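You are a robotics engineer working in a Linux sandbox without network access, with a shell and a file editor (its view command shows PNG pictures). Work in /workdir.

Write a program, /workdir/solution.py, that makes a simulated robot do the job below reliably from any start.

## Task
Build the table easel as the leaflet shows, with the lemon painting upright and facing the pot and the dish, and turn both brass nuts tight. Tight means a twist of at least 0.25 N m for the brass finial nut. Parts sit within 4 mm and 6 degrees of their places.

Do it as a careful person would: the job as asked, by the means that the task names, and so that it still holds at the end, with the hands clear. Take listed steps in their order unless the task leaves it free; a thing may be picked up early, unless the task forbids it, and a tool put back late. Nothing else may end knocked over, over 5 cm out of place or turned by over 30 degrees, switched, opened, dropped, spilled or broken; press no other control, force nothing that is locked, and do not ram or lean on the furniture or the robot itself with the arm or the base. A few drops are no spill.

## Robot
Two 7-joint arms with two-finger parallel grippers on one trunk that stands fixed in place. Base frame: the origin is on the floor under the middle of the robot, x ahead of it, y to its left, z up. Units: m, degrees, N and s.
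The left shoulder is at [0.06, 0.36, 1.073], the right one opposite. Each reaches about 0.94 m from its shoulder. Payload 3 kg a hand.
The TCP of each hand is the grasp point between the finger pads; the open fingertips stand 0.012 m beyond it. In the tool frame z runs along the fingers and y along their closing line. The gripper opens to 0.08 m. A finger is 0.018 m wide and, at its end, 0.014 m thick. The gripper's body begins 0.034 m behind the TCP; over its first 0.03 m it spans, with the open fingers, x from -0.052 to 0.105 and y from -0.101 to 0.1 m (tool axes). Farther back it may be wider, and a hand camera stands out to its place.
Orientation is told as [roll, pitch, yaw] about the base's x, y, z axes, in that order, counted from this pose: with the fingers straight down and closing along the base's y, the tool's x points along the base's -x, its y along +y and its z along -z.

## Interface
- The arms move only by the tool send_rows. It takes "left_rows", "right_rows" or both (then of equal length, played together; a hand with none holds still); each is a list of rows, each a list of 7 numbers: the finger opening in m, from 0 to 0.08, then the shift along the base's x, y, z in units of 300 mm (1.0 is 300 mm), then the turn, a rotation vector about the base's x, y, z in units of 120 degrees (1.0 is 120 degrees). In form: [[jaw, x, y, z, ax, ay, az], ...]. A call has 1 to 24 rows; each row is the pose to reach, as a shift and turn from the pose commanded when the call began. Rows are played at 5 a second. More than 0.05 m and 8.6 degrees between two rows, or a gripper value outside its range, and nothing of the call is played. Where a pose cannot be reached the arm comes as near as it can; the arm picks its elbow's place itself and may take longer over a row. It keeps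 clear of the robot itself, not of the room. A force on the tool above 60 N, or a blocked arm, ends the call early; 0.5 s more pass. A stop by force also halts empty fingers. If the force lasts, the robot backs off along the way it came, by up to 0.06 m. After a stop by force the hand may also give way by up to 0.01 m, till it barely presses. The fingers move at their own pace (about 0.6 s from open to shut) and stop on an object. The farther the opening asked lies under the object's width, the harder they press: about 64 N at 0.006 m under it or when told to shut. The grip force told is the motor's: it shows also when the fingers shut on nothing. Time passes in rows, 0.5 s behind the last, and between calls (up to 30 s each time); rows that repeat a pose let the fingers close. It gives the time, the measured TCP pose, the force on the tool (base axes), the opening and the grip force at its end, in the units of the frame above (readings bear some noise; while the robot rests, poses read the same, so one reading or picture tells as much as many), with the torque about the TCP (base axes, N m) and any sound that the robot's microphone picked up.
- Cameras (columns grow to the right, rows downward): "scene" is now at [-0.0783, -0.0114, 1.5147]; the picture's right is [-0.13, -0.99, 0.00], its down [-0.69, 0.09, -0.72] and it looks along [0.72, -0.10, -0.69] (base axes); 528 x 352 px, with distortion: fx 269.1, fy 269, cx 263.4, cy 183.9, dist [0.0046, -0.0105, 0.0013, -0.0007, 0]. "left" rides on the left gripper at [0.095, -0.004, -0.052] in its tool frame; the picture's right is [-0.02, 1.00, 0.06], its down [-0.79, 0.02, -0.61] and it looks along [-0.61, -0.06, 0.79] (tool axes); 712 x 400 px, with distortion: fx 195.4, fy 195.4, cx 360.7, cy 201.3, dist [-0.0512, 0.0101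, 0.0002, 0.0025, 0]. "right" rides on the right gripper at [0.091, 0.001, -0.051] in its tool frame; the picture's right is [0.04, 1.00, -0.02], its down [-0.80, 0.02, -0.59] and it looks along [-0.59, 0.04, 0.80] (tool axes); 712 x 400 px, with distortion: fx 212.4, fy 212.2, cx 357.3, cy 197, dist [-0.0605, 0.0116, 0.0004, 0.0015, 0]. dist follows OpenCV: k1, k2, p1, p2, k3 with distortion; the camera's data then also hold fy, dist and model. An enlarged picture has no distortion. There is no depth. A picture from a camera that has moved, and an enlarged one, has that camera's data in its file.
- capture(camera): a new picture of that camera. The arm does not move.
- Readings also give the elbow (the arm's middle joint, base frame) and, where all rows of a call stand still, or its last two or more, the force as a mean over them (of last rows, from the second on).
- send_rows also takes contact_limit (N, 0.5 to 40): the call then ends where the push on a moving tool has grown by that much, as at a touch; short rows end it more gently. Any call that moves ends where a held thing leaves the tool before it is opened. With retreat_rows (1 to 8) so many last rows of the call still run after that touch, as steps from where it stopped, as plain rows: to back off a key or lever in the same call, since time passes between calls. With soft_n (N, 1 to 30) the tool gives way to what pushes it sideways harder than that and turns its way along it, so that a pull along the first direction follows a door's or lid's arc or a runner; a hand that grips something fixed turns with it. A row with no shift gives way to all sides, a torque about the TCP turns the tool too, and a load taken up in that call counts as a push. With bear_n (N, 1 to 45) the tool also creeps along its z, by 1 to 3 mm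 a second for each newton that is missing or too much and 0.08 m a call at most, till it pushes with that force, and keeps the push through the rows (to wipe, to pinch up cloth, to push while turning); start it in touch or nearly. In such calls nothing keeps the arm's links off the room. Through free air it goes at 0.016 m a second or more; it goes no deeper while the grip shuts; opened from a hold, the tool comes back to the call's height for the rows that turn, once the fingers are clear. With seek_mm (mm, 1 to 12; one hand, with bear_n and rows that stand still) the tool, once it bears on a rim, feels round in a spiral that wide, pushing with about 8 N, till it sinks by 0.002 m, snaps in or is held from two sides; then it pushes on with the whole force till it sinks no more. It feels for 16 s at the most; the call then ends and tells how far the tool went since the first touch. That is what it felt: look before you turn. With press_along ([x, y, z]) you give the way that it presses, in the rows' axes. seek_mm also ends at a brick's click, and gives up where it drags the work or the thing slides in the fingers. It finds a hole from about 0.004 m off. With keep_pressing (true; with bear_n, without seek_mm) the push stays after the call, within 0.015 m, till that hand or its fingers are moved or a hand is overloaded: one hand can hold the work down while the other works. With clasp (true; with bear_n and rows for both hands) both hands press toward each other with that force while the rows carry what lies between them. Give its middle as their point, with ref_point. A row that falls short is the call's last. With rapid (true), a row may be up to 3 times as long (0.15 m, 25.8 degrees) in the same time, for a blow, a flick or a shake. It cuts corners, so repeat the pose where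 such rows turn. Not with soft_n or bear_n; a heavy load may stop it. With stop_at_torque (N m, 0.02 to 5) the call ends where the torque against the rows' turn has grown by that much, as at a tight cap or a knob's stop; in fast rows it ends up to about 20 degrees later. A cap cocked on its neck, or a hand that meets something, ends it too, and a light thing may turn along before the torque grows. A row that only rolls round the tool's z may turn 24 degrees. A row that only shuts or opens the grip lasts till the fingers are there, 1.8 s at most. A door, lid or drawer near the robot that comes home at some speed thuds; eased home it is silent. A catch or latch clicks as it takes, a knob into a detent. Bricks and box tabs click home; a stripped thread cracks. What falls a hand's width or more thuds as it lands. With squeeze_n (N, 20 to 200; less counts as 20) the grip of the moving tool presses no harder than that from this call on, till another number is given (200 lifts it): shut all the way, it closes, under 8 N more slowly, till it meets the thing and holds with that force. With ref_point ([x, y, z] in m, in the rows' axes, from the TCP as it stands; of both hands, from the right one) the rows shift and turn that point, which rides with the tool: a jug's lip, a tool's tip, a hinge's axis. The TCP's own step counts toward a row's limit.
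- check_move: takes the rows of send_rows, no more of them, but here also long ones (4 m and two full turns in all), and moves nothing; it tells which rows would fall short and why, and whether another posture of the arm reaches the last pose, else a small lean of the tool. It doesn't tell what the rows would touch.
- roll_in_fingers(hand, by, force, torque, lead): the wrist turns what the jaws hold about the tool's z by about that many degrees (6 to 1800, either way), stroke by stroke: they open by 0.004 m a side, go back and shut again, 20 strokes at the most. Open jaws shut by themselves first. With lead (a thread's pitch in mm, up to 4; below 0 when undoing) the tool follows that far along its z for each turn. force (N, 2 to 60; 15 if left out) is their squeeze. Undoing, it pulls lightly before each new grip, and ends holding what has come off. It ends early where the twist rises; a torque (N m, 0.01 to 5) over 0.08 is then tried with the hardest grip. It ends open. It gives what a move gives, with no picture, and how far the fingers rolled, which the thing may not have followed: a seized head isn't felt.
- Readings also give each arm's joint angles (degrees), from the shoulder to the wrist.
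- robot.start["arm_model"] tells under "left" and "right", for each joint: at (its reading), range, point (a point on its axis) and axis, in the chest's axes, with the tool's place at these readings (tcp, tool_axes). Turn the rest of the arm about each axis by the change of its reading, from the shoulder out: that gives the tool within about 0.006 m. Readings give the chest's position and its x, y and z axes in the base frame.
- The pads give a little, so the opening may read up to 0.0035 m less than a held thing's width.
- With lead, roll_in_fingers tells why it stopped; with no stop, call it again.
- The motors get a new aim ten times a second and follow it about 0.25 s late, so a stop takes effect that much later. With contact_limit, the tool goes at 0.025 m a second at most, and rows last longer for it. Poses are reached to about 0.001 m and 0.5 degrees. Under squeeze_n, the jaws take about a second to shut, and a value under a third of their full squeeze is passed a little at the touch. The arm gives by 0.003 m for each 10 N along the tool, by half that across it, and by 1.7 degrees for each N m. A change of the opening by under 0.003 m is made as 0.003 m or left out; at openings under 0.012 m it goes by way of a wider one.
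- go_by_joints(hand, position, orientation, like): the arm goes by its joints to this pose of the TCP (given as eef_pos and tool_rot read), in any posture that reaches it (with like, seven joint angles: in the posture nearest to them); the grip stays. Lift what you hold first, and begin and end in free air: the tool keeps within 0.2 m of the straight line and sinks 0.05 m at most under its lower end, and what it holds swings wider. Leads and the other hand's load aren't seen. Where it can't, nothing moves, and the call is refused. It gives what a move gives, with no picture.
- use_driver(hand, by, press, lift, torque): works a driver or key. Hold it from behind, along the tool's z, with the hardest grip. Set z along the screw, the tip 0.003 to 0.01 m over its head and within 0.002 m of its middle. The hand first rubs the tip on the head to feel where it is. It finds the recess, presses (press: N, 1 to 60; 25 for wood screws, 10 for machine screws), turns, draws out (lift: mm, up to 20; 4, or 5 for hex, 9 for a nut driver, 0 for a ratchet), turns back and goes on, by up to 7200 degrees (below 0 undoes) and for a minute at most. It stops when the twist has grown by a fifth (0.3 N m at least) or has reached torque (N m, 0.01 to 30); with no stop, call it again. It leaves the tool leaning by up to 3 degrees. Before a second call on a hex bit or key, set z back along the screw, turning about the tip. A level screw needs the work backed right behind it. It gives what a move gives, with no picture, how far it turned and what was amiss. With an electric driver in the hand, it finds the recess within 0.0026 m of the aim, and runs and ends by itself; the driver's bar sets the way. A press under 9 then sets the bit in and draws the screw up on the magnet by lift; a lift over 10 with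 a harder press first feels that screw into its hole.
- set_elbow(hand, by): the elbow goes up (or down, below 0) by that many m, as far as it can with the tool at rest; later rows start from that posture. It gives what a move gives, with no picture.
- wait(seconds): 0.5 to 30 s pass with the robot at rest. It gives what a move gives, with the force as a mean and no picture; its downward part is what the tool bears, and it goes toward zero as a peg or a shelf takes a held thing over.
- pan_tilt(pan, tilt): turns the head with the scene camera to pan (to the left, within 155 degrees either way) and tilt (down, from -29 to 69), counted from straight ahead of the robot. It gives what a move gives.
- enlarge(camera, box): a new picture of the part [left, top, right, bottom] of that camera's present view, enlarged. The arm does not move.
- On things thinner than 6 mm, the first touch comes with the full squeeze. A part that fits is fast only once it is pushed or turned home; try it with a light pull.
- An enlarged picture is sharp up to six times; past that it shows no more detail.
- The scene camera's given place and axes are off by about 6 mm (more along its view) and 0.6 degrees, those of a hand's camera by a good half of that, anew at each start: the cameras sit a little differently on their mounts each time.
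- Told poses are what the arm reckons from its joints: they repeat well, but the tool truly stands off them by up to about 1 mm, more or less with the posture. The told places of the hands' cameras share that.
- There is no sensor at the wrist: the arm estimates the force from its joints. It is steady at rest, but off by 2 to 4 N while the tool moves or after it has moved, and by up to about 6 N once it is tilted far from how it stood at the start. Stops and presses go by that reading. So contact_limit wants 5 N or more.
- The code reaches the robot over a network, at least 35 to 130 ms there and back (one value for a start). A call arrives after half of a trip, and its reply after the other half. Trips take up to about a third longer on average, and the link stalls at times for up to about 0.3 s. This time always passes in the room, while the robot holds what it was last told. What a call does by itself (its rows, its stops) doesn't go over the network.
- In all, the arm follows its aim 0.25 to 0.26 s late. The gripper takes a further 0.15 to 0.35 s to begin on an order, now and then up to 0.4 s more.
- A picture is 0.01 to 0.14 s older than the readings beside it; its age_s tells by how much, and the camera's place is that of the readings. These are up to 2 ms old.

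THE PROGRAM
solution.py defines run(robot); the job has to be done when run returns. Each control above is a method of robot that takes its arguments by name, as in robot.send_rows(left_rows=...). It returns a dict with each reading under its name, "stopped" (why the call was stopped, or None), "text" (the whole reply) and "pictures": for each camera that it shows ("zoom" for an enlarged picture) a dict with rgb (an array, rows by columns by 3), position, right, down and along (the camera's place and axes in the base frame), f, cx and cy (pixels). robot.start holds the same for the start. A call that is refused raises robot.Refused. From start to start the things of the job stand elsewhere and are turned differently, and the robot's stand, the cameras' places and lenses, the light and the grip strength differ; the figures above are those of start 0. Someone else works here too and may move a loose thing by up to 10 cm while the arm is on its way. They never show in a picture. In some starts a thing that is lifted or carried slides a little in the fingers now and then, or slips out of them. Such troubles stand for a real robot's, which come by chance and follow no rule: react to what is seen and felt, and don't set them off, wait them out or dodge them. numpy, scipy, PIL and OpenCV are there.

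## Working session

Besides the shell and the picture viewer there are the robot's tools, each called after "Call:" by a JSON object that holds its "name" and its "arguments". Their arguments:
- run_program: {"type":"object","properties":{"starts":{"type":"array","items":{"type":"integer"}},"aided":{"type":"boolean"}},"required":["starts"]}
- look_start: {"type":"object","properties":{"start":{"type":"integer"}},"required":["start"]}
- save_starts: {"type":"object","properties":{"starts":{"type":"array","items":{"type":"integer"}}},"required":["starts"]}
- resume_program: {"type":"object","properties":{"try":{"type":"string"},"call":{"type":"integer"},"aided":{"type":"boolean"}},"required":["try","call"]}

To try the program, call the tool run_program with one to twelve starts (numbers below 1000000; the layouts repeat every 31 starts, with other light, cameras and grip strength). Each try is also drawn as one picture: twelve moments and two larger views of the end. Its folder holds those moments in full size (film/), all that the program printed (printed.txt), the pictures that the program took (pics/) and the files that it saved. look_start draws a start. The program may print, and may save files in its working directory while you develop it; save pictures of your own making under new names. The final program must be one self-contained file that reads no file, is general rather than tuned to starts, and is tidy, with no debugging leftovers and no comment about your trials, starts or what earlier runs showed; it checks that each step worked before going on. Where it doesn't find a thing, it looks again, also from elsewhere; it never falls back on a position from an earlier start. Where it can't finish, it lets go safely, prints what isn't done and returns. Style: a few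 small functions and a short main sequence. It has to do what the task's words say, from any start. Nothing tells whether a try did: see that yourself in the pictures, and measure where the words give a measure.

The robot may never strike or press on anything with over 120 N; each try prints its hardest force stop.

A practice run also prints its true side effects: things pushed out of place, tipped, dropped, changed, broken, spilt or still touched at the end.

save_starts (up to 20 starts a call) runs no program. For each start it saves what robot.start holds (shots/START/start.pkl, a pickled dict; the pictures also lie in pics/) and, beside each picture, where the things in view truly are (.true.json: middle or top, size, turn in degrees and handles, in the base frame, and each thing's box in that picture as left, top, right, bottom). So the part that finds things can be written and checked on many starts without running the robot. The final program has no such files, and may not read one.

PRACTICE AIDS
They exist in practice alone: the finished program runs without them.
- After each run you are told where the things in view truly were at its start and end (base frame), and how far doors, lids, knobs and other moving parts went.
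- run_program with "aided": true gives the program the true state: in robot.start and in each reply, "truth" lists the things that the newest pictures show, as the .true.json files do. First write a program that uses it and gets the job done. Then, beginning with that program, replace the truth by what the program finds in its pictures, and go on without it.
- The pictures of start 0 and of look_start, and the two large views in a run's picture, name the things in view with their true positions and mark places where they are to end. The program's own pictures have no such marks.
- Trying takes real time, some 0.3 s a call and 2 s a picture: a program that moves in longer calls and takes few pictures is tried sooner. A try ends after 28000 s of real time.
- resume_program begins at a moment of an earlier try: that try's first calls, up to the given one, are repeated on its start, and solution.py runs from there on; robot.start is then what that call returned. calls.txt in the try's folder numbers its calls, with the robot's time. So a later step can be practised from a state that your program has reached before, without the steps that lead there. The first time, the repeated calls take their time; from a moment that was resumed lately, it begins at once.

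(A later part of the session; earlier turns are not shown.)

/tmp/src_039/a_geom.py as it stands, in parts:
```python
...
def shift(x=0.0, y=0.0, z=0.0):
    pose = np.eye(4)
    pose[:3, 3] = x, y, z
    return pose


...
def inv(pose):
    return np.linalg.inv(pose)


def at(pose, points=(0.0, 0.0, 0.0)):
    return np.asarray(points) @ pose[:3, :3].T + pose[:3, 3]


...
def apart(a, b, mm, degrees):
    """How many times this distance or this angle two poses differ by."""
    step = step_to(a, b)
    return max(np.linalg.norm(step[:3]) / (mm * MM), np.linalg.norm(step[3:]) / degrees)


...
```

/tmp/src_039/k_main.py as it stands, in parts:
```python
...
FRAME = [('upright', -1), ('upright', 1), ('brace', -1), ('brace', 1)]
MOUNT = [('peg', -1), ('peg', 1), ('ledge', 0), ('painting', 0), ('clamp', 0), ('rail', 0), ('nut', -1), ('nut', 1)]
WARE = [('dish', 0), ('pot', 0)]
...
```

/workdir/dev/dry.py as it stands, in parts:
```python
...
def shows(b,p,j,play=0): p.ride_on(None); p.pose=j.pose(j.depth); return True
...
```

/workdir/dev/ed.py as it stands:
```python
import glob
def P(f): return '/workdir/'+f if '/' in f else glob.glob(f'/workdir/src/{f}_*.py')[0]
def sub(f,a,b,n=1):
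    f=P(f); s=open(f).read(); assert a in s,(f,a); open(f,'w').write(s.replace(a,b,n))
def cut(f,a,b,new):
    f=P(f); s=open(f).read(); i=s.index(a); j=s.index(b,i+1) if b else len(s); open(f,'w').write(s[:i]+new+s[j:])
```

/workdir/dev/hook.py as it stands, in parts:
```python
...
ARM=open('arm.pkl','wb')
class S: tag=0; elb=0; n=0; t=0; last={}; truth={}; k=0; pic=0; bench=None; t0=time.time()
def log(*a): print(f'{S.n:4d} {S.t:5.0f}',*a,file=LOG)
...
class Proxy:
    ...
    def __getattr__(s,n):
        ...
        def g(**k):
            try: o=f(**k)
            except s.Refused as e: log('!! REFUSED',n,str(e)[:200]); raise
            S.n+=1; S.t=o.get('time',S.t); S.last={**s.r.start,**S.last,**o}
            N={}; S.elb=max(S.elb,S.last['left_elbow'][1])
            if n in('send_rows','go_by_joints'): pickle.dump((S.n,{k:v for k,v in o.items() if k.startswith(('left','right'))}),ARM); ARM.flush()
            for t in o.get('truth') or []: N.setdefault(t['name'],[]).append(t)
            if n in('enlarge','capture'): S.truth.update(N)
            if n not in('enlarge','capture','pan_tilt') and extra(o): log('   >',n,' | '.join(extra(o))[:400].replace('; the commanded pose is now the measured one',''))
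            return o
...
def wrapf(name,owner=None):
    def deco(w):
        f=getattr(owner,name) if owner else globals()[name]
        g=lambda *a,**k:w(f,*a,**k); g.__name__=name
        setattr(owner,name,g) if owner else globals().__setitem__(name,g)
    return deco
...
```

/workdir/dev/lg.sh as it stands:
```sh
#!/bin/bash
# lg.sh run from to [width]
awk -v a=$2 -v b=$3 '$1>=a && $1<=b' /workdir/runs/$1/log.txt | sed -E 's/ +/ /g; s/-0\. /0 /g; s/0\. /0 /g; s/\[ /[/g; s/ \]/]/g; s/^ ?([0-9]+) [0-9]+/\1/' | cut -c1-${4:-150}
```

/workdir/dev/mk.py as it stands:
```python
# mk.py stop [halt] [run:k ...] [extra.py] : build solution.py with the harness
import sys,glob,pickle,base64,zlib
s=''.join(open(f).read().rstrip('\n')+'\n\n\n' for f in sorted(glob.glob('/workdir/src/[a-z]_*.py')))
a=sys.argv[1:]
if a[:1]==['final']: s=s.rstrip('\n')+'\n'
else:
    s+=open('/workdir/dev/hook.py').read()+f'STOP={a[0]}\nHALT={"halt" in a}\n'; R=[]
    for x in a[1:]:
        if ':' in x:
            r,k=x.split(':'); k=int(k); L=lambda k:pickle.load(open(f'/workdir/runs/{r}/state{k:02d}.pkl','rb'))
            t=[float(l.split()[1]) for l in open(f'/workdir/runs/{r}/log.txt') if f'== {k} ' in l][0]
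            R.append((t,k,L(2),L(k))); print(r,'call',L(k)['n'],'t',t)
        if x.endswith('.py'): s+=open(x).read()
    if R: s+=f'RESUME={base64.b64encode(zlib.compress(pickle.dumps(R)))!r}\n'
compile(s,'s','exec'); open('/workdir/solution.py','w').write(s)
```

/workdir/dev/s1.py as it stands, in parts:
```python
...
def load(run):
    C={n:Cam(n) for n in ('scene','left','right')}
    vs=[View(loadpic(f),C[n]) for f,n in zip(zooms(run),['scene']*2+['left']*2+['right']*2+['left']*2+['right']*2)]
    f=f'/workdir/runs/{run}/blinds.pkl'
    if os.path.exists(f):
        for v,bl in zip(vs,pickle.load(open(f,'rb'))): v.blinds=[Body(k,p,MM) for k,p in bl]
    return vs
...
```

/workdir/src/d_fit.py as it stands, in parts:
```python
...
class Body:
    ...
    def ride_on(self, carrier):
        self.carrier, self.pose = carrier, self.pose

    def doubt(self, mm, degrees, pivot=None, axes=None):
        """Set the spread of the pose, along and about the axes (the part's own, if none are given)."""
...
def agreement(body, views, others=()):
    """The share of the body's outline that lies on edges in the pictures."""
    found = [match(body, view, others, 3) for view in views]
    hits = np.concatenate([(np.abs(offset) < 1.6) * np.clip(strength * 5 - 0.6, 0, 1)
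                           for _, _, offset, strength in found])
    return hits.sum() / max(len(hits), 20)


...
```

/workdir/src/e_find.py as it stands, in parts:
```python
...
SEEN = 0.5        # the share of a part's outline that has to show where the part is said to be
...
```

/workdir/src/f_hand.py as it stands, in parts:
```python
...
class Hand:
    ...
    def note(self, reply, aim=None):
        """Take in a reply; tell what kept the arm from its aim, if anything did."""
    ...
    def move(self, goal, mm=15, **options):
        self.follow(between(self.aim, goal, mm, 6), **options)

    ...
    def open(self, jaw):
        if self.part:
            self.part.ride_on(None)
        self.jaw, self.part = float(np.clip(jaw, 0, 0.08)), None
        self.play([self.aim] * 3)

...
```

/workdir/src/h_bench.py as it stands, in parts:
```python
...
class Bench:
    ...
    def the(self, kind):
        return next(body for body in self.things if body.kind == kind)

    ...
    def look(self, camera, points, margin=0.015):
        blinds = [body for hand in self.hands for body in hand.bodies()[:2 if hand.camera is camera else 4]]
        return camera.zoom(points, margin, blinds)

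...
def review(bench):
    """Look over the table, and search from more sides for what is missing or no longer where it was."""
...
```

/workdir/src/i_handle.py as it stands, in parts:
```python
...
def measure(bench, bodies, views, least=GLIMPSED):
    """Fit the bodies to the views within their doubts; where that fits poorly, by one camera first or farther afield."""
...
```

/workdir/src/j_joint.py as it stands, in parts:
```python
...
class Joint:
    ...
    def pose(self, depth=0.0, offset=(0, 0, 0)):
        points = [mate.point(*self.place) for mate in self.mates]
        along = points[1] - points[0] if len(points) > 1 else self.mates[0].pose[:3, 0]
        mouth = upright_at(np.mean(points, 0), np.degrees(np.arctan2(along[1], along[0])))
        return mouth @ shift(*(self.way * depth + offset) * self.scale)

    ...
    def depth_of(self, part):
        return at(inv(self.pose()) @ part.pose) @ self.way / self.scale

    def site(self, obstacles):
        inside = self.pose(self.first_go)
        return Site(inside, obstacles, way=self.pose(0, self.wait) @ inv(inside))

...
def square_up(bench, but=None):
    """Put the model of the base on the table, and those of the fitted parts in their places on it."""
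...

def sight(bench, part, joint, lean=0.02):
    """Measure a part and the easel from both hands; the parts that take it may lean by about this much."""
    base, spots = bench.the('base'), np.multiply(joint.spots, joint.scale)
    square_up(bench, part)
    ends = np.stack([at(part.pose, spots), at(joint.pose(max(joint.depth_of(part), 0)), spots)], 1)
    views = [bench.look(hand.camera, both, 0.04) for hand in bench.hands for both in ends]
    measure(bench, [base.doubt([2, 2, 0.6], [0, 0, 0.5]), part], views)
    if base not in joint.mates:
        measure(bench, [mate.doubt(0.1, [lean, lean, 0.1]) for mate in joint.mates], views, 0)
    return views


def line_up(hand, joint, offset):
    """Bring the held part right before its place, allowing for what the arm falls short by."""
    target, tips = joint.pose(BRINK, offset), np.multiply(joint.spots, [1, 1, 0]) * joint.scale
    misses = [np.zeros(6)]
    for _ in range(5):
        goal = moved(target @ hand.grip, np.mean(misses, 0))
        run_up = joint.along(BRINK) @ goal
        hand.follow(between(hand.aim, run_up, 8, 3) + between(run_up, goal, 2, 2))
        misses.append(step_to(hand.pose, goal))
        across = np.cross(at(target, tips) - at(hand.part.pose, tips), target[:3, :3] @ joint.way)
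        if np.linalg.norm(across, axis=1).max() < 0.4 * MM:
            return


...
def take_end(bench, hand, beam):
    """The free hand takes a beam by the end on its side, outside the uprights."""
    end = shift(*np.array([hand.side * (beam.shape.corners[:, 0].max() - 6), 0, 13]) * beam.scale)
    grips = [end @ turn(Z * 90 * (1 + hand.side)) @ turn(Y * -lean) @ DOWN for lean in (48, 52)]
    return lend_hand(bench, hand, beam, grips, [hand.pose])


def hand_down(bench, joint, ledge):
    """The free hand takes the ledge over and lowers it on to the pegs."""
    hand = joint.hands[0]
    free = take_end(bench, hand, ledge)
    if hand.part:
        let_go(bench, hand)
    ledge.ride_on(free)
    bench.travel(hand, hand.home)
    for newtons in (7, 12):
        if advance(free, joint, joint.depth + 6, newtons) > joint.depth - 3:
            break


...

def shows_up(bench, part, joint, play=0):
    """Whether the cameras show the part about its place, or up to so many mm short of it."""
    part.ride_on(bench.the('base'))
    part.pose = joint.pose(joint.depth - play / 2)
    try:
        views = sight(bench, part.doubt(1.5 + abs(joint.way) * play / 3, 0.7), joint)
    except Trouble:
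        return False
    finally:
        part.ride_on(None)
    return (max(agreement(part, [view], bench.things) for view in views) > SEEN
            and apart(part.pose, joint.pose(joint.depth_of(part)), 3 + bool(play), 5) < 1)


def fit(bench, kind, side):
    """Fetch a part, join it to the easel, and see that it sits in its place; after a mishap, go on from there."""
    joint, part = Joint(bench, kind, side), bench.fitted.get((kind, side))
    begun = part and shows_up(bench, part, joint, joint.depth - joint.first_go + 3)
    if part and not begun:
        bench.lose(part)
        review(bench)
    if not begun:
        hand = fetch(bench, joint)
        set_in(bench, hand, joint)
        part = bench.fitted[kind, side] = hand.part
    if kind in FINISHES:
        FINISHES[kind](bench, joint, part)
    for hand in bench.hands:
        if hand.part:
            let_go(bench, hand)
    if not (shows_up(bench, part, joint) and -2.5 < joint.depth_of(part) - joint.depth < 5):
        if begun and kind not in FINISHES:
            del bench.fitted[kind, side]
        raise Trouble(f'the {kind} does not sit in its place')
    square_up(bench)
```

```bash
cd /workdir && dev/lg.sh 045_start138 725 805 200; echo; dev/lg.sh 045_start145 690 765 200
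```

```text
739 meas | led [0.4 -0.6 0 0 0 0] a100T[-0.9 -0.2 1.1]t0
741 feel left False short [-0.4 0.2 -0.4] F [-1.8, 2.7, -0.7]
742 grip left ledge 42.4/43.0 [0.3 0.1 14.4] [-7.4 0 0.1 0] 45.0
756 meas | led [0.8 0.9 -1.2 0.1 -0.2 0] a86,95T[0 0.9 0]t0
761 meas | bas [0.3 -0.2 0.5 0 0 -0.2] a92,0,93,86T[-0.5 0.3 1.1]t0 | led [-0.3 -1.1 1.1 -0.1 -0.1 0.1] a96,77,92,87T[0 -0.4 0.2]t0
761 meas | upr [0 0 0 0 0 0.] a93,0,95,92T[0.1 0 0.3]t0 | upr [-0.1 -0.1 0 0 0 0.1] a10,20,65,94T[-0.6 -0.7 0.2]t0
764 line [0.4 -0.2 0] [-0.1 0 0.1]
765 feel left False short [0.2 0.2 -0.2] F [0.3, 1.6, -0.2]
765 advance ledge from [-0.1 0 2.8 -0.2 0.1 0.1] to 30 got 30.4
769 feel right False short [-0.5 -0.2 -0.2] F [-2.0, -0.2, -1.0]
770 grip right ledge 42.9/43.0 [93.7 0.2 13.1] [76.7 50.9 -11.8 0] 45.0
781 feel right True short [-0.6 0.2 -5.1] F [-3.1, 1.1, -0.6]
781 advance ledge from [0 0 -29.7 -0.2 0.1 0] to 124 got 118.8
787 meas | bas [0.7 -0.4 -0.9 0 0 0] a81,91,80,85T[0.2 -0.1 -0.3]t0 | led [0.4 -0.2 -0.7 0.3 0.4 0.1] a97,100,77,84T[-0.3 0.4 0.2]t1
787 meas | upr [0 -0.1 0.1 0 0 0.1] a72,5,0,0T[0.8 -0.6 -1.]t0 | upr [-0.3 0 0 0 0 -0.1] a5,73,60,86T[-0.2 -0.9 -1.1]t0
787 SITS ledge [-0.1 -0.2 0.2 -0.5 0.1 0.3]
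787 !! TROUBLE the ledge does not sit in its place ['<module>', 'run', 'attempt', 'fit']
787 free_hands
801 meas | bas [0.3 0.9 0.3 0 0 0.1] a72,73,91,92T[-0.5 1.2 0.9]t0 | led [0.9 0.9 -45.1 0.5 0.2 0.1] a95,100,99,96T[-0.1 1.7 0.1]t1
801 meas | upr [0.1 0.1 0.1 0 0 0] a55,0,88,76T[0 1.2 0.2]t0 | upr [-0.2 0 0 0 0 0] a0,70,90,91T[-0.5 0.3 0.1]t0
801 SITS ledge [-0.1 0.6 -1. -0.3 0.4 0.1]
801 !! TROUBLE the right hand cannot hold the ledge ['fit', 'hand_down', 'take_end', 'lend_hand']
801 free_hands

692 meas | led [0.6 1.8 -1.2 0.3 -0.1 0] a84,97T[0.4 2.9 0.3]t0
697 meas | bas [0.4 0.5 0.3 0 0 -0.1] a77,0,95,87T[0.7 0.8 0.6]t0 | led [0.1 -1.5 0.3 -0.1 -0.1 0.1] a98,83,98,97T[0.1 0.5 0.4]t0
697 meas | upr [0 0 0 0 0 0.] a98,0,97,95T[0.9 0.6 0.5]t0 | upr [-0.1 0 -0.2 0 0 0] a15,20,45,97T[0.9 1.1 0.3]t0
699 line [-0.2 -0.1 0]
700 feel left False short [0 0 -0.] F [0.6, 0.7, -0.4]
700 advance ledge from [-0.2 -0.1 2.3 0.1 0 0] to 30 got 29.9
704 feel right False short [-0.1 0.2 0.1] F [-0.5, 0.3, 1.1]
705 grip right ledge 41.0/41.1 [94.2 0.8 12.9] [68.7 48.1 -18.9 0] 36.8
716 feel right True short [-0.6 0.1 -3.6] F [-2.4, 1.0, 1.6]
716 advance ledge from [0 0 -27.9 0 0 0] to 124 got 119.2
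722 meas | bas [0.4 -0.9 -1.1 0 0 -0.2] a89,87,62,78T[1.1 -0.1 -0.7]t0 | led [0.6 -0.4 -0.7 0.1 0.1 -0.1] a99,99,92,83T[2. -0.2 0.5]t0
722 meas | upr [0.1 0.1 0 0 0 0.1] a89,0,0,0T[1.6 -0.5 -0.9]t0 | upr [0.2 -0.4 0.1 0 0 0.4] a0,84,35,94T[1.2 -0.2 -0.8]t0
722 SITS ledge [-0.7 -0.2 0.3 -0.1 0.1 0]
722 !! TROUBLE the ledge does not sit in its place ['<module>', 'run', 'attempt', 'fit']
722 free_hands
735 meas | bas [0.1 -0.1 0.2 0 0 0.1] a46,40,94,93T[0.6 0.1 0.5]t0 | led [0 0.6 -42.9 0.1 0.1 0] a31,23,99,94T[1.3 0.3 0.7]t0
735 meas | upr [0 0.1 0 0 0 0.1] a90,0,93,93T[0.8 -0.1 0.3]t0 | upr [0 0.1 -0.1 0 0 0] a0,74,93,91T[0.8 0.5 0.3]t0
735 SITS ledge [-0.6 -0.2 -0.6 -0.1 0 -0.1]
741 feel right False short [0.5 0 0.1] F [-0.9, 0.6, 1.5]
742 grip right ledge 41.0/41.1 [94.3 -0.5 13.] [68.7 48.4 -18.6 0] 36.8
743 feel right True short [-0.4 0.3 -4.4] F [-0.4, 0.7, 3.3]
743 advance ledge from [-0.6 -0.2 -110.8 -0.1 0 -0.1] to 124 got 119.1
749 meas | bas [0.6 -0.5 -0.8 0 0 -0.3] a92,89,67,79T[1.2 -0.3 -0.5]t0 | led [1. -0.2 -0.6 0 -0.2 -0.3] a98,99,97,93T[1.2 -0.5 0.6]t0
749 meas | upr [0.1 0.1 0.1 0 0 0.1] a91,0,0,0T[1.8 -0.8 -0.6]t0 | upr [0.2 0.1 0 0 0 0.1] a0,68,28,64T[1.2 -1. -0.7]t0
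749 SITS ledge [-0.4 0.1 0.1 0.2 0.1 0]
749 == 11 fit painting 0 real 1242 cpu 67
762 meas | pai [0 0.6 0 0 0 0] a98T[-0.1 0.6 1.4]t0
764 feel left False short [-0.4 0.2 -0.1] F [0.1, 0.7, -0.6]
765 grip left painting 6.6/7.5 [-0.1 -0.5 85.1] [69.8 0 0 0] 37.1
```

```bash
cd /workdir && dev/lg.sh 045_start143 1015 1215 190 | grep -v "meas | upr"
```

```text
1016 meas | bas [-0.2 -0.2 0.2 0 0 -0.1] a91,67T[0.2 -1. 0.3]t0 | nut [0.9 0.2 0.3 0 0.1 -0.1] a81,62T[0.5 -1.7 0.6]t1
1018 line [-0.1 -0.4 0.2]
1020 feel left True short [-0.4 0.3 -9.5] F [1.2, -1.3, 1.3]
1020 advance nut from [-0.1 4.5 2.7 -0.3 0.1 0.2] to 10 got 0.4
1024 line [-0.2 -0.7 -0.3] [-0.2 -0.7 -0.3] [-0.1 -0.4 0.1]
1026 feel left True short [-0.3 0.2 -5.5] F [0.1, -0.7, 3.4]
1026 advance nut from [-0.1 -0.4 2.3 0.2 0.1 0.1] to 10 got 4.1
1030 feel right False short [-0.2 0 -0.3] F [4.6, 1.9, -1.0]
1031 grip right clamp 28.5/28.9 [88.6 0 13.2] [76.2 46.4 -11.1 0] 41.7
1032 > roll_in_fingers fingers rolled: 1090.0 | strokes: 7
1033 > roll_in_fingers fingers rolled: 900.0 | strokes: 6
1034 > roll_in_fingers fingers rolled: 58.0 | strokes: 4 | stopped: it turns too hard, or the strokes slip, at about 0.48 N m
1037 grip left nut 22.0/22.7 [-0.2 -0.3 14.2] [-43.4 0.1 -0.1 0] 42.3
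1050 TIGHT 0.62 43 26.0
1056 meas | bas [-0.8 -1.2 -0.5 0 0 0] a77,39T[-0.6 -2.2 -0.3]t0 | nut [-0.6 0 1.2 -0.5 0.3 0.3] a76,0T[-0.2 -0.6 1.3]t0
1056 SITS nut [-1.1 -1. 1.9 -0.1 -0.6 0.2]
1056 !! TROUBLE the nut does not sit in its place ['<module>', 'run', 'attempt', 'fit']
1056 free_hands
1073 meas | bas [-0.2 0.1 0 0 0 0] a87,81T[0.4 -0.7 0.1]t0 | nut [-0.4 0 -3.8 -0.2 -0.5 0.2] a94,83T[0.6 -0.2 0.7]t0
1073 SITS nut [0.1 -0.2 0.6 0.5 -0.1 0.3]
1078 meas | nut [-0.6 -0.4 0 0 0 0.1] a90T[0.1 -0.6 0.7]t0
1080 feel left False short [0.4 -0.2 -0.3] F [1.1, -1.3, 3.4]
1081 grip left nut 21.3/22.7 [-0.1 -0.4 14.7] [-43.5 -0.1 -0.4 0] 42.0
1087 feel right False short [0.1 0.2 0.1] F [3.6, 3.2, -2.3]
1088 grip right clamp 28.5/28.9 [89.1 -0.2 12.9] [76.5 46.7 -11.3 0] 41.9
1089 > roll_in_fingers fingers rolled: 28.0 | strokes: 4 | stopped: it turns too hard, or the strokes slip, at about 0.75 N m
1092 grip left nut 21.3/22.7 [0 -0.5 14.7] [-42.9 0.1 0 0] 42.0
1106 TIGHT 0.59 47 22.0
1112 meas | bas [-0.8 -0.5 -0.6 0 0 -0.1] a86,50T[-0.4 -1.2 -0.5]t0 | nut [-1.1 2.3 3.2 0.7 0.9 0.5] a84,0T[-0.1 2. 3.4]t0
1112 SITS nut [-2.7 -1.2 3.8 -1.1 0.4 0.5]
1112 !! TROUBLE the nut does not sit in its place ['<module>', 'run', 'attempt', 'fit']
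1112 free_hands
1129 meas | bas [-0.2 -0.1 0.2 0 0 0] a83,81T[0.5 -0.9 0.3]t0 | nut [-0.6 0 -3.4 -0.1 -0.4 0.3] a94,85T[0.6 -0.3 1.1]t0
1129 SITS nut [-0.3 -0.3 0.8 0.4 0 0.3]
1134 meas | nut [-0.6 -0.2 0 0 0 1.3] a90T[0 -0.5 1.1]t0
1136 feel left False short [-0.1 0.4 0.2] F [0.8, -1.0, 3.0]
1137 grip left nut 21.5/22.7 [0.3 0.1 13.9] [-42.3 0 -0.5 0] 42.0
1143 feel right False short [0.1 -0.5 0.3] F [2.9, 0.4, -1.3]
1144 grip right clamp 28.5/28.9 [88.7 0 13.2] [76.2 46.4 -11.4 0] 41.7
1145 > roll_in_fingers fingers rolled: 31.0 | strokes: 4 | stopped: it turns too hard, or the strokes slip, at about 0.69 N m
1148 grip left nut 21.5/22.7 [0.1 0.4 14.3] [-42.5 -0.1 0.1 0] 41.9
1154 TIGHT 0.55 15 20.0
1160 meas | bas [-0.2 -1.4 -0.8 0 0 0] a77,61T[0.2 -2.4 -0.7]t0 | nut [-1.2 0.7 1.9 0.2 -0.2 -0.7] a84,0T[-0.3 0 2.1]t0
1160 SITS nut [-1.7 -1.4 2.7 0.2 0.2 -0.6]
1160 !! TROUBLE the nut does not sit in its place ['<module>', 'run', 'attempt', 'fit']
1160 free_hands
1177 meas | bas [-0.1 -0.5 0 0 0 0.1] a81,79T[0.7 -1.6 0.1]t0 | nut [-0.6 -0.5 -3.7 -0.2 -0.4 0] a88,84T[0.8 -1.1 0.8]t0
1177 SITS nut [-0.1 -0.2 0.7 0.4 -0.1 -0.1]
1182 meas | nut [-0.5 -0.1 0 0 0 0.9] a83T[0.3 -1.2 0.8]t0
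1184 feel left False short [0.1 0.5 -0.4] F [1.9, -1.0, 2.8]
1185 grip left nut 21.5/22.7 [0.2 0.1 14.4] [-43.1 -0.1 -0.3 0] 42.1
1191 feel right False short [0.2 -0.1 0.1] F [3.2, 3.4, -1.5]
1192 grip right clamp 28.5/28.9 [89.2 -0.1 13.1] [76.2 46.5 -11.5 0] 42.0
1193 > roll_in_fingers fingers rolled: 30.0 | strokes: 4 | stopped: it turns too hard, or the strokes slip, at about 0.62 N m
1196 grip left nut 21.5/22.7 [0.6 0.3 13.9] [-43. -0.1 -0.1 0] 42.3
1201 TIGHT 0.57 11 20.0
1207 meas | bas [-0.7 -1. -0.9 0 0 0.1] a82,56T[0 -2.6 -0.8]t0 | nut [-2. 0.7 1.2 -0.6 -0.5 -0.3] a84,0T[0.1 -0.6 1.3]t0
1207 SITS nut [-1.1 -1.4 2.1 0.6 -0.4 -0.5]
1207 == 15 fit nut 1 real 2951 cpu 100
```

```bash
cd /workdir/dev && python - <<'E'
from ed import *
cut('j','def sight(','def line_up(','''def sight(bench, part, joint, lean=0.02):
    """Measure a part, the easel and the uprights' lean from both hands; tell how much of the part shows."""
    base, spots = bench.the('base'), np.multiply(joint.spots, joint.scale)
    square_up(bench, part)
    ends = np.stack([at(part.pose, spots), at(joint.pose(max(joint.depth_of(part), 0)), spots)], 1)
    views = [bench.look(hand.camera, both, 0.04) for hand in bench.hands for both in ends]
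    measure(bench, [base.doubt([2, 2, 0.6], [0, 0, 0.5]), part], views)
    share = max(agreement(part, [view], bench.things) for view in views)
    if base not in joint.mates:
        measure(bench, [mate.doubt(0.1, [lean, lean, 0.1]) for mate in joint.mates], views, 0)
    return share


''')
cut('j','def shows_up(','def fit(','''def shows_up(bench, part, joint, play=0):
    """Whether the cameras show the part about its place, or up to so many mm short of it."""
    part.ride_on(bench.the('base'))
    part.pose = joint.pose(joint.depth - play / 2)
    try:
        share = sight(bench, part.doubt(1.5 + abs(joint.way) * play / 3, 0.7), joint)
    except Trouble:
        share = 0
    part.ride_on(None)
    return share > SEEN and apart(part.pose, joint.pose(joint.depth_of(part)), 3 + bool(play), 5) < 1


def sits(bench, part, joint):
    """Whether the part is seen right in its place, from where the hands are or else from their homes."""
    if shows_up(bench, part, joint) and joint.holds(part):
        return True
    review(bench)
    return shows_up(bench, part, joint) and joint.holds(part)


''')
sub('j','''    if not (shows_up(bench, part, joint) and -2.5 < joint.depth_of(part) - joint.depth < 5):''','''    if not sits(bench, part, joint):''')
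sub('j','''    def site(self, obstacles):''','''    def holds(self, part):
        return -2.5 < self.depth_of(part) - self.depth < 5

    def site(self, obstacles):''')
sub('j','''    hand = joint.hands[0]
    free = take_end(bench, hand, ledge)
''','''    if joint.holds(ledge):
        return
    hand = joint.hands[0]
    free = take_end(bench, hand, ledge)
''')
E
cd ..; dev/lg.sh 045_start136 120 185 170; echo;  dev/lg.sh 045_start138 115 185 170; echo; dev/lg.sh 045_start141 0 235 230
```

```text
120 feel left True short [0.3 -0.2 -16.1] F [-0.7, 0.6, 0.6]
127 !! TROUBLE the base is not where it should be ['attempt', 'slide_base', 'take', 'measure']
127 meas | bas [0.8 -5.8 0 0 0 0.7] a23T[71. 27.3 0.8]t0
127 free_hands
163 review took 10 new [] missing []
163 put_aside peg
168 meas | peg [-0.1 -0.2 0 0 0 0.3] a90T[0.5 -0.1 0.1]t0
170 feel left False short [-0.1 0.5 0.1] F [1.0, -0.6, 0.6]
171 feel left True short [-0.3 0.6 -6.6] F [1.0, -0.9, 0.2]
172 grip left peg 18.1/18.9 [0 -15.6 8.6] [-59.5 -0.3 0.2 0] 49.2
179 meas | peg [-0.7 0.2 1.1 0.1 0.2 0.2] a92,83T[-0.8 0.7 1.1]t0
182 feel left True short [-0.2 0.1 -15.7] F [0.4, -1.2, 1.0]

120 meas | bas [-0.2 -0.4 0 0 0 0] a100T[-1.1 -0.1 0.6]t0
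123 feel left False short [-0.5 0.2 -2.7] F [-0.1, 0.1, 3.7]
124 feel left True short [-0.3 0.1 -10.8] F [-0.7, 0.2, -0.7]
125 !! TROUBLE left hand: the fingers missed the base ['slide_base', 'take', 'close_in', 'shut_on']
125 grip left base 0.0/16.6 [-4.3 -58.7 11.9] [-10.7 0 -0.1 0] 34.8
125 free_hands
163 review took 10 new [] missing []
168 meas | bas [0.1 -1.2 0 0 0 0] a94T[-0.6 -0.8 0.6]t0
170 feel left False short [-0.3 -0.4 -0.1] F [-2.5, 1.0, 1.3]
171 feel left True short [-0.4 -0.3 -7.1] F [-2.7, 1.1, 0.2]
172 grip left base 15.0/16.6 [-4.7 -58.8 9.3] [-13.2 -4.6 -19.5 0] 44.5
184 == 3 fit upright -1 real 308 cpu 31

4 == 1 survey real 3 cpu 0
10 seat left [1. 2.7 -1.7 -0.1 -0.1 -0.2]
11 seat right [1.8 0.7 -1.3 0 0 -0.1]
48 feel left True short [0.3 -0.6 -28.5] F [-0.2, 0.2, 0.9]
49 scale 0.9836503461951596 level 0.7485000182770405 [] basT[0.6 -0.6 0.3]t0 tab lea rac sta paiT[0.4 0.2 0.4]t0 ledT[0.6 -0.3 0.4]t0 claT[0.5 0.2 0.8]t0 raiT[0.2 -0.3 1.1]t0 uprT[0.8 0.5 0.3]t0 uprT[0.4 -0.4 0.2]t0 braT[0.7 -0.5 
49 == 2 slide_base real 89 cpu 18
57 put_aside nut
62 meas | nut [-0.9 0.4 0 0 0 1.] a90T[-0.3 0 0.8]t0
64 feel right False short [0 0.1 -0.3] F [1.5, -1.5, 1.8]
65 grip right nut 22.3/23.2 [-0.1 0.1 14.7] [30.9 0.1 -0.2 0] 38.0
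70 meas | nut [-1.2 -0.6 0.6 -0.1 0.1 0.1] a75,71T[-1. -1.5 1.1]t0
73 feel right True short [-0.2 0.1 -15.4] F [1.1, -0.3, -0.6]
75 put_aside peg
79 meas | peg [-0.7 0.5 0 0 0 0.2] a95T[-0.6 -0.3 0.8]t0
81 feel right False short [-0.3 -0.2 -0.4] F [1.2, -0.8, -0.3]
83 feel right True short [-0.3 -0.3 -5.1] F [1.0, -0.3, -0.2]
84 grip right peg 18.6/19.3 [-0.6 -14.8 7.1] [-20.1 0 0 0] 37.9
90 meas | peg [1.9 0.5 -1.7 0.8 -1.8 -0.3] a78,40T[2.2 0.6 -1.2]t0
93 feel right True short [-0.7 -0.4 -14.1] F [0.7, -0.9, 0.2]
105 !! TROUBLE the base is not where it should be ['attempt', 'slide_base', 'take', 'measure']
105 meas | bas [10.7 0.1 0 0 0 -0.7] a31T[58.7 -17.5 0.3]t0
105 free_hands
141 review took 10 new [] missing []
147 meas | bas [-0.2 -0.1 0 0 0 -0.1] a100T[0.2 -0.2 0.3]t0
149 feel left False short [0.4 -0.4 0.1] F [-0.2, 0.7, 3.7]
151 feel left True short [0.1 0.1 -5.] F [-0.2, -0.4, 3.2]
152 grip left base 15.4/16.7 [-4.7 -59.2 6.] [-16.4 0 0.1 0] 37.2
192 review took 10 new [('clamp', array([830.6, 198.2, 749.3]), 0), ('nut', array([562.5, -258.4, 748.9]), 0), ('peg', array([614.6, 210.4, 752.5]), 0)] missing []
192 == 3 fit upright -1 real 294 cpu 36
222 review took 10 new [] missing []
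227 meas | upr [0 2.4 0 0.7 -0.1 -0.6] a85T[0.3 0.6 0.2]t0
229 feel right False short [0 0.3 0.8] F [-0.2, -0.6, -0.6]
230 grip right upright 15.6/15.6 [0.1 0 186.4] [89.2 0.8 0.1 0] 38.1
```

```bash
cd /workdir/dev && cat > elb.py <<'E'
import pickle,glob,sys,numpy as np
def arms(run):
    f=open(f'{run}/arm.pkl','rb'); A={}
    while True:
        try: n,o=pickle.load(f); A[n]=o
        except EOFError: return A
for run in sorted(glob.glob(f'/workdir/runs/{sys.argv[1]}_*')):
    A=arms(run); st=pickle.load(open(run+'/state02.pkl','rb')); T=[p for k,p,*_ in st['things'] if k=='table'][0]
    loc=lambda p:(np.linalg.inv(T)@np.r_[p,1])[:3]*1e3
    def d(p):
        x,y,_=loc(p); return np.hypot(max(x-10,0),max(965-y,0))
    n=min(A,key=lambda n:d(A[n]['left_elbow'])); m=max(A,key=lambda n:A[n]['left_elbow'][1])
    print(run[-8:],'wall corner',(T@[.01,.965,0,1])[:2].round(3),'nearest',n,A[n]['left_elbow'],round(d(A[n]['left_elbow'])),'| max y',m,A[m]['left_elbow'])
E
python elb.py 045; grep -n "force\b" ../runs/045_start139/log.txt | cut -c1-250;  grep -n "60 N\|above" ../runs/045_start139/log.txt | cut -c1-250; dev/lg.sh 2>/dev/null; ./lg.sh 045_start146 520 550 170
```

```text
start136 wall corner [0.488 0.591] nearest 577 [0.2859, 0.4201, 1.3009] 146 | max y 577 [0.2859, 0.4201, 1.3009]
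start137 wall corner [0.6   0.473] nearest 429 [0.306, 0.3701, 1.2879] 134 | max y 429 [0.306, 0.3701, 1.2879]
start138 wall corner [0.503 0.587] nearest 521 [0.2781, 0.4051, 1.3117] 168 | max y 521 [0.2781, 0.4051, 1.3117]
start139 wall corner [0.598 0.481] nearest 979 [0.327, 0.3779, 1.2599] 133 | max y 984 [0.3108, 0.379, 1.281]
start140 wall corner [0.609 0.463] nearest 1135 [0.2978, 0.3841, 1.2949] 115 | max y 1135 [0.2978, 0.3841, 1.2949]
start141 wall corner [0.596 0.483] nearest 584 [0.3051, 0.3769, 1.2879] 133 | max y 584 [0.3051, 0.3769, 1.2879]
start142 wall corner [0.542 0.543] nearest 1142 [0.3209, 0.379, 1.2679] 160 | max y 1142 [0.3209, 0.379, 1.2679]
start143 wall corner [0.542 0.571] nearest 1399 [0.334, 0.387, 1.2491] 176 | max y 1399 [0.334, 0.387, 1.2491]
start144 wall corner [0.504 0.567] nearest 534 [0.0671, 0.392, 1.3981] 150 | max y 782 [0.3, 0.3998, 1.2899]
start145 wall corner [0.592 0.469] nearest 1301 [0.275, 0.3572, 1.319] 149 | max y 1418 [0.0481, 0.376, 1.3991]
start146 wall corner [0.569 0.496] nearest 782 [0.3079, 0.415, 1.2778] 94 | max y 782 [0.3079, 0.415, 1.2778]
start147 wall corner [0.541 0.534] nearest 1010 [0.3199, 0.377, 1.27] 161 | max y 1015 [0.3049, 0.3772, 1.2881]
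16:  96   131    > send_rows stopped in row 5 (left hand): the force on the tool passed its limit at 60 N (the readings are from after the stop)
16:  96   131    > send_rows stopped in row 5 (left hand): the force on the tool passed its limit at 60 N (the readings are from after the stop)
523 meas | peg [2.2 -0.6 -0.2 0.6 -0.6 0.2] a72,60T[-0.5 -0.2 0.8]t1
526 meas | bas [-0.3 0.4 -0.7 0 0 -0.1] a94,89T[0 0.1 0.2]t0 | peg [-0.1 0.3 -0.1 0.3 0.5 -0.1] a95,76T[-0.8 0.1 0.3]t0
526 meas | upr [0 0.1 -0.1 0 0 0] a88,71T[0.2 0.7 -0.3]t0
533 feel right False short [0.2 0.6 -0.4] F [3.1, 0.4, -1.5]
534 grip right upright 15.5/15.4 [0.6 0.1 186.5] [165.6 1.2 4.8 0] 32.0
537 meas | bas [0.2 -0.2 -0.9 0 0 0.1] a60,70T[0.2 -0.2 0]t0 | peg [0 0 0.2 0 0 0] a91,5T[0.2 0.1 -0.5]t0
537 meas | upr [0 0.2 0 -0.6 0.7 -0.1] a90,79T[-1.2 -0.4 -0.5]t1
540 line [-0.2 -0.3 0.2] [-0.1 0 0.2]
541 > send_rows the left tool went since the first touch: [0.0178, -0.0043, 0.0003] | stopped in row 3 (left hand): it sank and bears again, or is held from two sides
542 feel left False short [0 -0.1 0] F [-0.7, 1.7, 1.1]
542 advance peg from [0.1 25.9 0.5 -0.6 0 -0.3] to 26.65117976209367 got 26.6
544 > send_rows left hand out of reach, approached as far as the arm can: row 6 (row 6: the arm would meet the other arm; short by 0.008 m and 0.0 degrees)
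544 !! TROUBLE left hand: out of reach ['push_home', 'let_go', 'move', 'follow']
544 free_hands
```

```bash
cd /workdir/dev && ./lg.sh 045_start139 76 110 200; python - <<'E'
import pickle
f=open('/workdir/runs/045_start139/arm.pkl','rb')
while True:
    n,o=pickle.load(f)
    if 92<=n<=99: print(n,o['left_eef_pos'],o['left_tool_rot'],o['left_ft_force'],o['left_torque'],o['left_width'])
    if n>99: break
E
./lg.sh 045_start146 544 600 170; sed -n 94,98p ../runs/045_start139/calls.txt | cut -c1-400
```

```text
78 meas | peg [-1.1 -0.8 1.3 0.2 -0.2 0.3] a80,70T[-1.2 -0.8 1.8]t0
81 feel right True short [0.1 -0.2 -16.4] F [1.8, 0.5, 2.6]
93 meas | bas [0.4 -0.5 0 0 0 0] a100T[-0.2 -0.3 0.1]t0
95 feel left False short [0.3 -0.3 -0.2] F [-1.0, 0.3, 0.8]
96 > send_rows stopped in row 5 (left hand): the force on the tool passed its limit at 60 N (the readings are from after the stop)
97 feel left True short [-0.3 0.5 -5.4] F [-0.1, 0.2, 0.3]
98 grip left base 15.6/16.7 [-4.3 -58.8 6.3] [-5.2 0 -0.2 0] 44.5
92 [0.6851, -0.0543, 0.8116] [0.0, -0.2, -5.1] [0.4, 0.1, 0.0] [0.01, 0.06, 0.07] 0.0796
94 [0.6854, -0.0546, 0.8118] [0.0, -0.2, -5.1] [1.3, 0.0, -0.8] [0.03, 0.07, 0.06] 0.0364
95 [0.6851, -0.0545, 0.7669] [0.0, -0.2, -5.1] [-1.0, 0.3, 0.8] [0.01, -0.13, 0.17] 0.0364
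96 [0.6856, -0.055, 0.7641] [0.0, -0.2, -5.1] [-0.8, 0.2, 0.5] [-0.03, 0.09, -0.01] 0.0364
97 [0.6857, -0.0553, 0.7641] [0.0, -0.2, -5.1] [-0.1, 0.2, 0.3] [-0.06, -0.05, 0.07] 0.0364
98 [0.6856, -0.0551, 0.7641] [0.0, -0.2, -5.2] [-0.4, 0.0, 0.9] [0.0, 0.18, -0.02] 0.0156
99 [0.6139, -0.0399, 0.7659] [0.2, 0.0, -13.6] [-0.4, -0.5, -4.6] [0.16, -0.05, 0.14] 0.0156
544 > send_rows left hand out of reach, approached as far as the arm can: row 6 (row 6: the arm would meet the other arm; short by 0.008 m and 0.0 degrees)
544 !! TROUBLE left hand: out of reach ['push_home', 'let_go', 'move', 'follow']
544 free_hands
569 meas | bas [-0.7 -0.1 0.1 0 0 0.2] a91,89T[-0.3 -0.3 1.]t0 | peg [8.3 -2. -0.1 -0.4 -0.6 -0.1] a93,96T[0 0 1.2]t1
569 meas | upr [0 0.1 0 0 0 -0.1] a74,78T[-0.7 -0.7 0.5]t0
569 SITS peg [-0.2 0 -0.2 0.7 -0.3 -0.2]
578 feel right False short [0.5 0.2 0.1] F [1.8, -0.4, -0.5]
579 grip right upright 15.5/15.4 [0.2 8.6 179.9] [-14.3 5. 19.6 0] 32.5
584 feel left True short [22.6 -3.3 4.8] F [-1.2, 1.4, -0.4]
591 meas | bas [5.5 -1.3 0 0 0 1.] a73,85T[0.2 0.4 0.9]t0 | peg [7.8 -1.5 -0.5 0.4 0.5 1.4] a95,73T[0.7 0.2 0.8]t2
591 meas | upr [0.2 -0.1 0 0 0 0] a90,97T[0.5 -0.1 0.4]t0
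591 SITS peg [-0.2 0.6 -0.5 -0.6 0.3 0.2]
591 == 10 fit ledge 0 real 937 cpu 59
94 123.8 s send_rows
95 129.0 s send_rows
96 130.6 s send_rows
97 131.9 s send_rows
98 133.5 s send_rows
```

```bash
cd /workdir/dev && grep -rh "hardest press" ../runs/0[01]*/printed.txt ../runs/0[01]*/log.txt 2>/dev/null | head -3; python - <<'E'
s=open('hook.py').read()
s=s.replace("pickle.dump((S.n,{k:v for k,v in o.items() if k.startswith(('left','right'))}),ARM)","pickle.dump((S.n,{k:v for k,v in o.items() if k.startswith(('left','right','text'))}),ARM)")
open('hook.py','w').write(s)
E
cat > drop.py <<'E'
DROPS={}
def plan_drops(B):
    r=np.random.default_rng(int(abs(B.hands[0].robot.start['left_eef_pos'][0])*1e4))
    return {int(r.choice(ks)):r.uniform(0,.03) for ks in DROPSETS}
@wrapf('lift')
def _(f,B,part,hold):
    f(B,part,hold); h=hold.hand
    if not DROPS: DROPS.update(plan_drops(B)); DROPS[0]=0
    if S.k in DROPS and part.kind==(['']*3+[k for k,_ in FRAME]+['']+[k for k,_ in MOUNT]+['']+[k for k,_ in WARE])[S.k]:
        z=DROPS.pop(S.k); h.move(shift(0,0,z)@h.aim); log('!! DROP',part.kind,round(z*1e3))
        h.robot.send_rows(**{h.name+'_rows':[[min(h.width+.005,.08),0,0,0,0,0,0]]*2+[[min(h.width+.005,.08),0,0,.02*i,0,0,0] for i in range(4)]})
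        h.note(h.robot.send_rows(**{h.name+'_rows':[[0,0,0,0,0,0,0]]*3}))
DROPSETS=[(3,4),(5,6)]
E
python mk.py 6 drop.py
```

```text
(no output)
```

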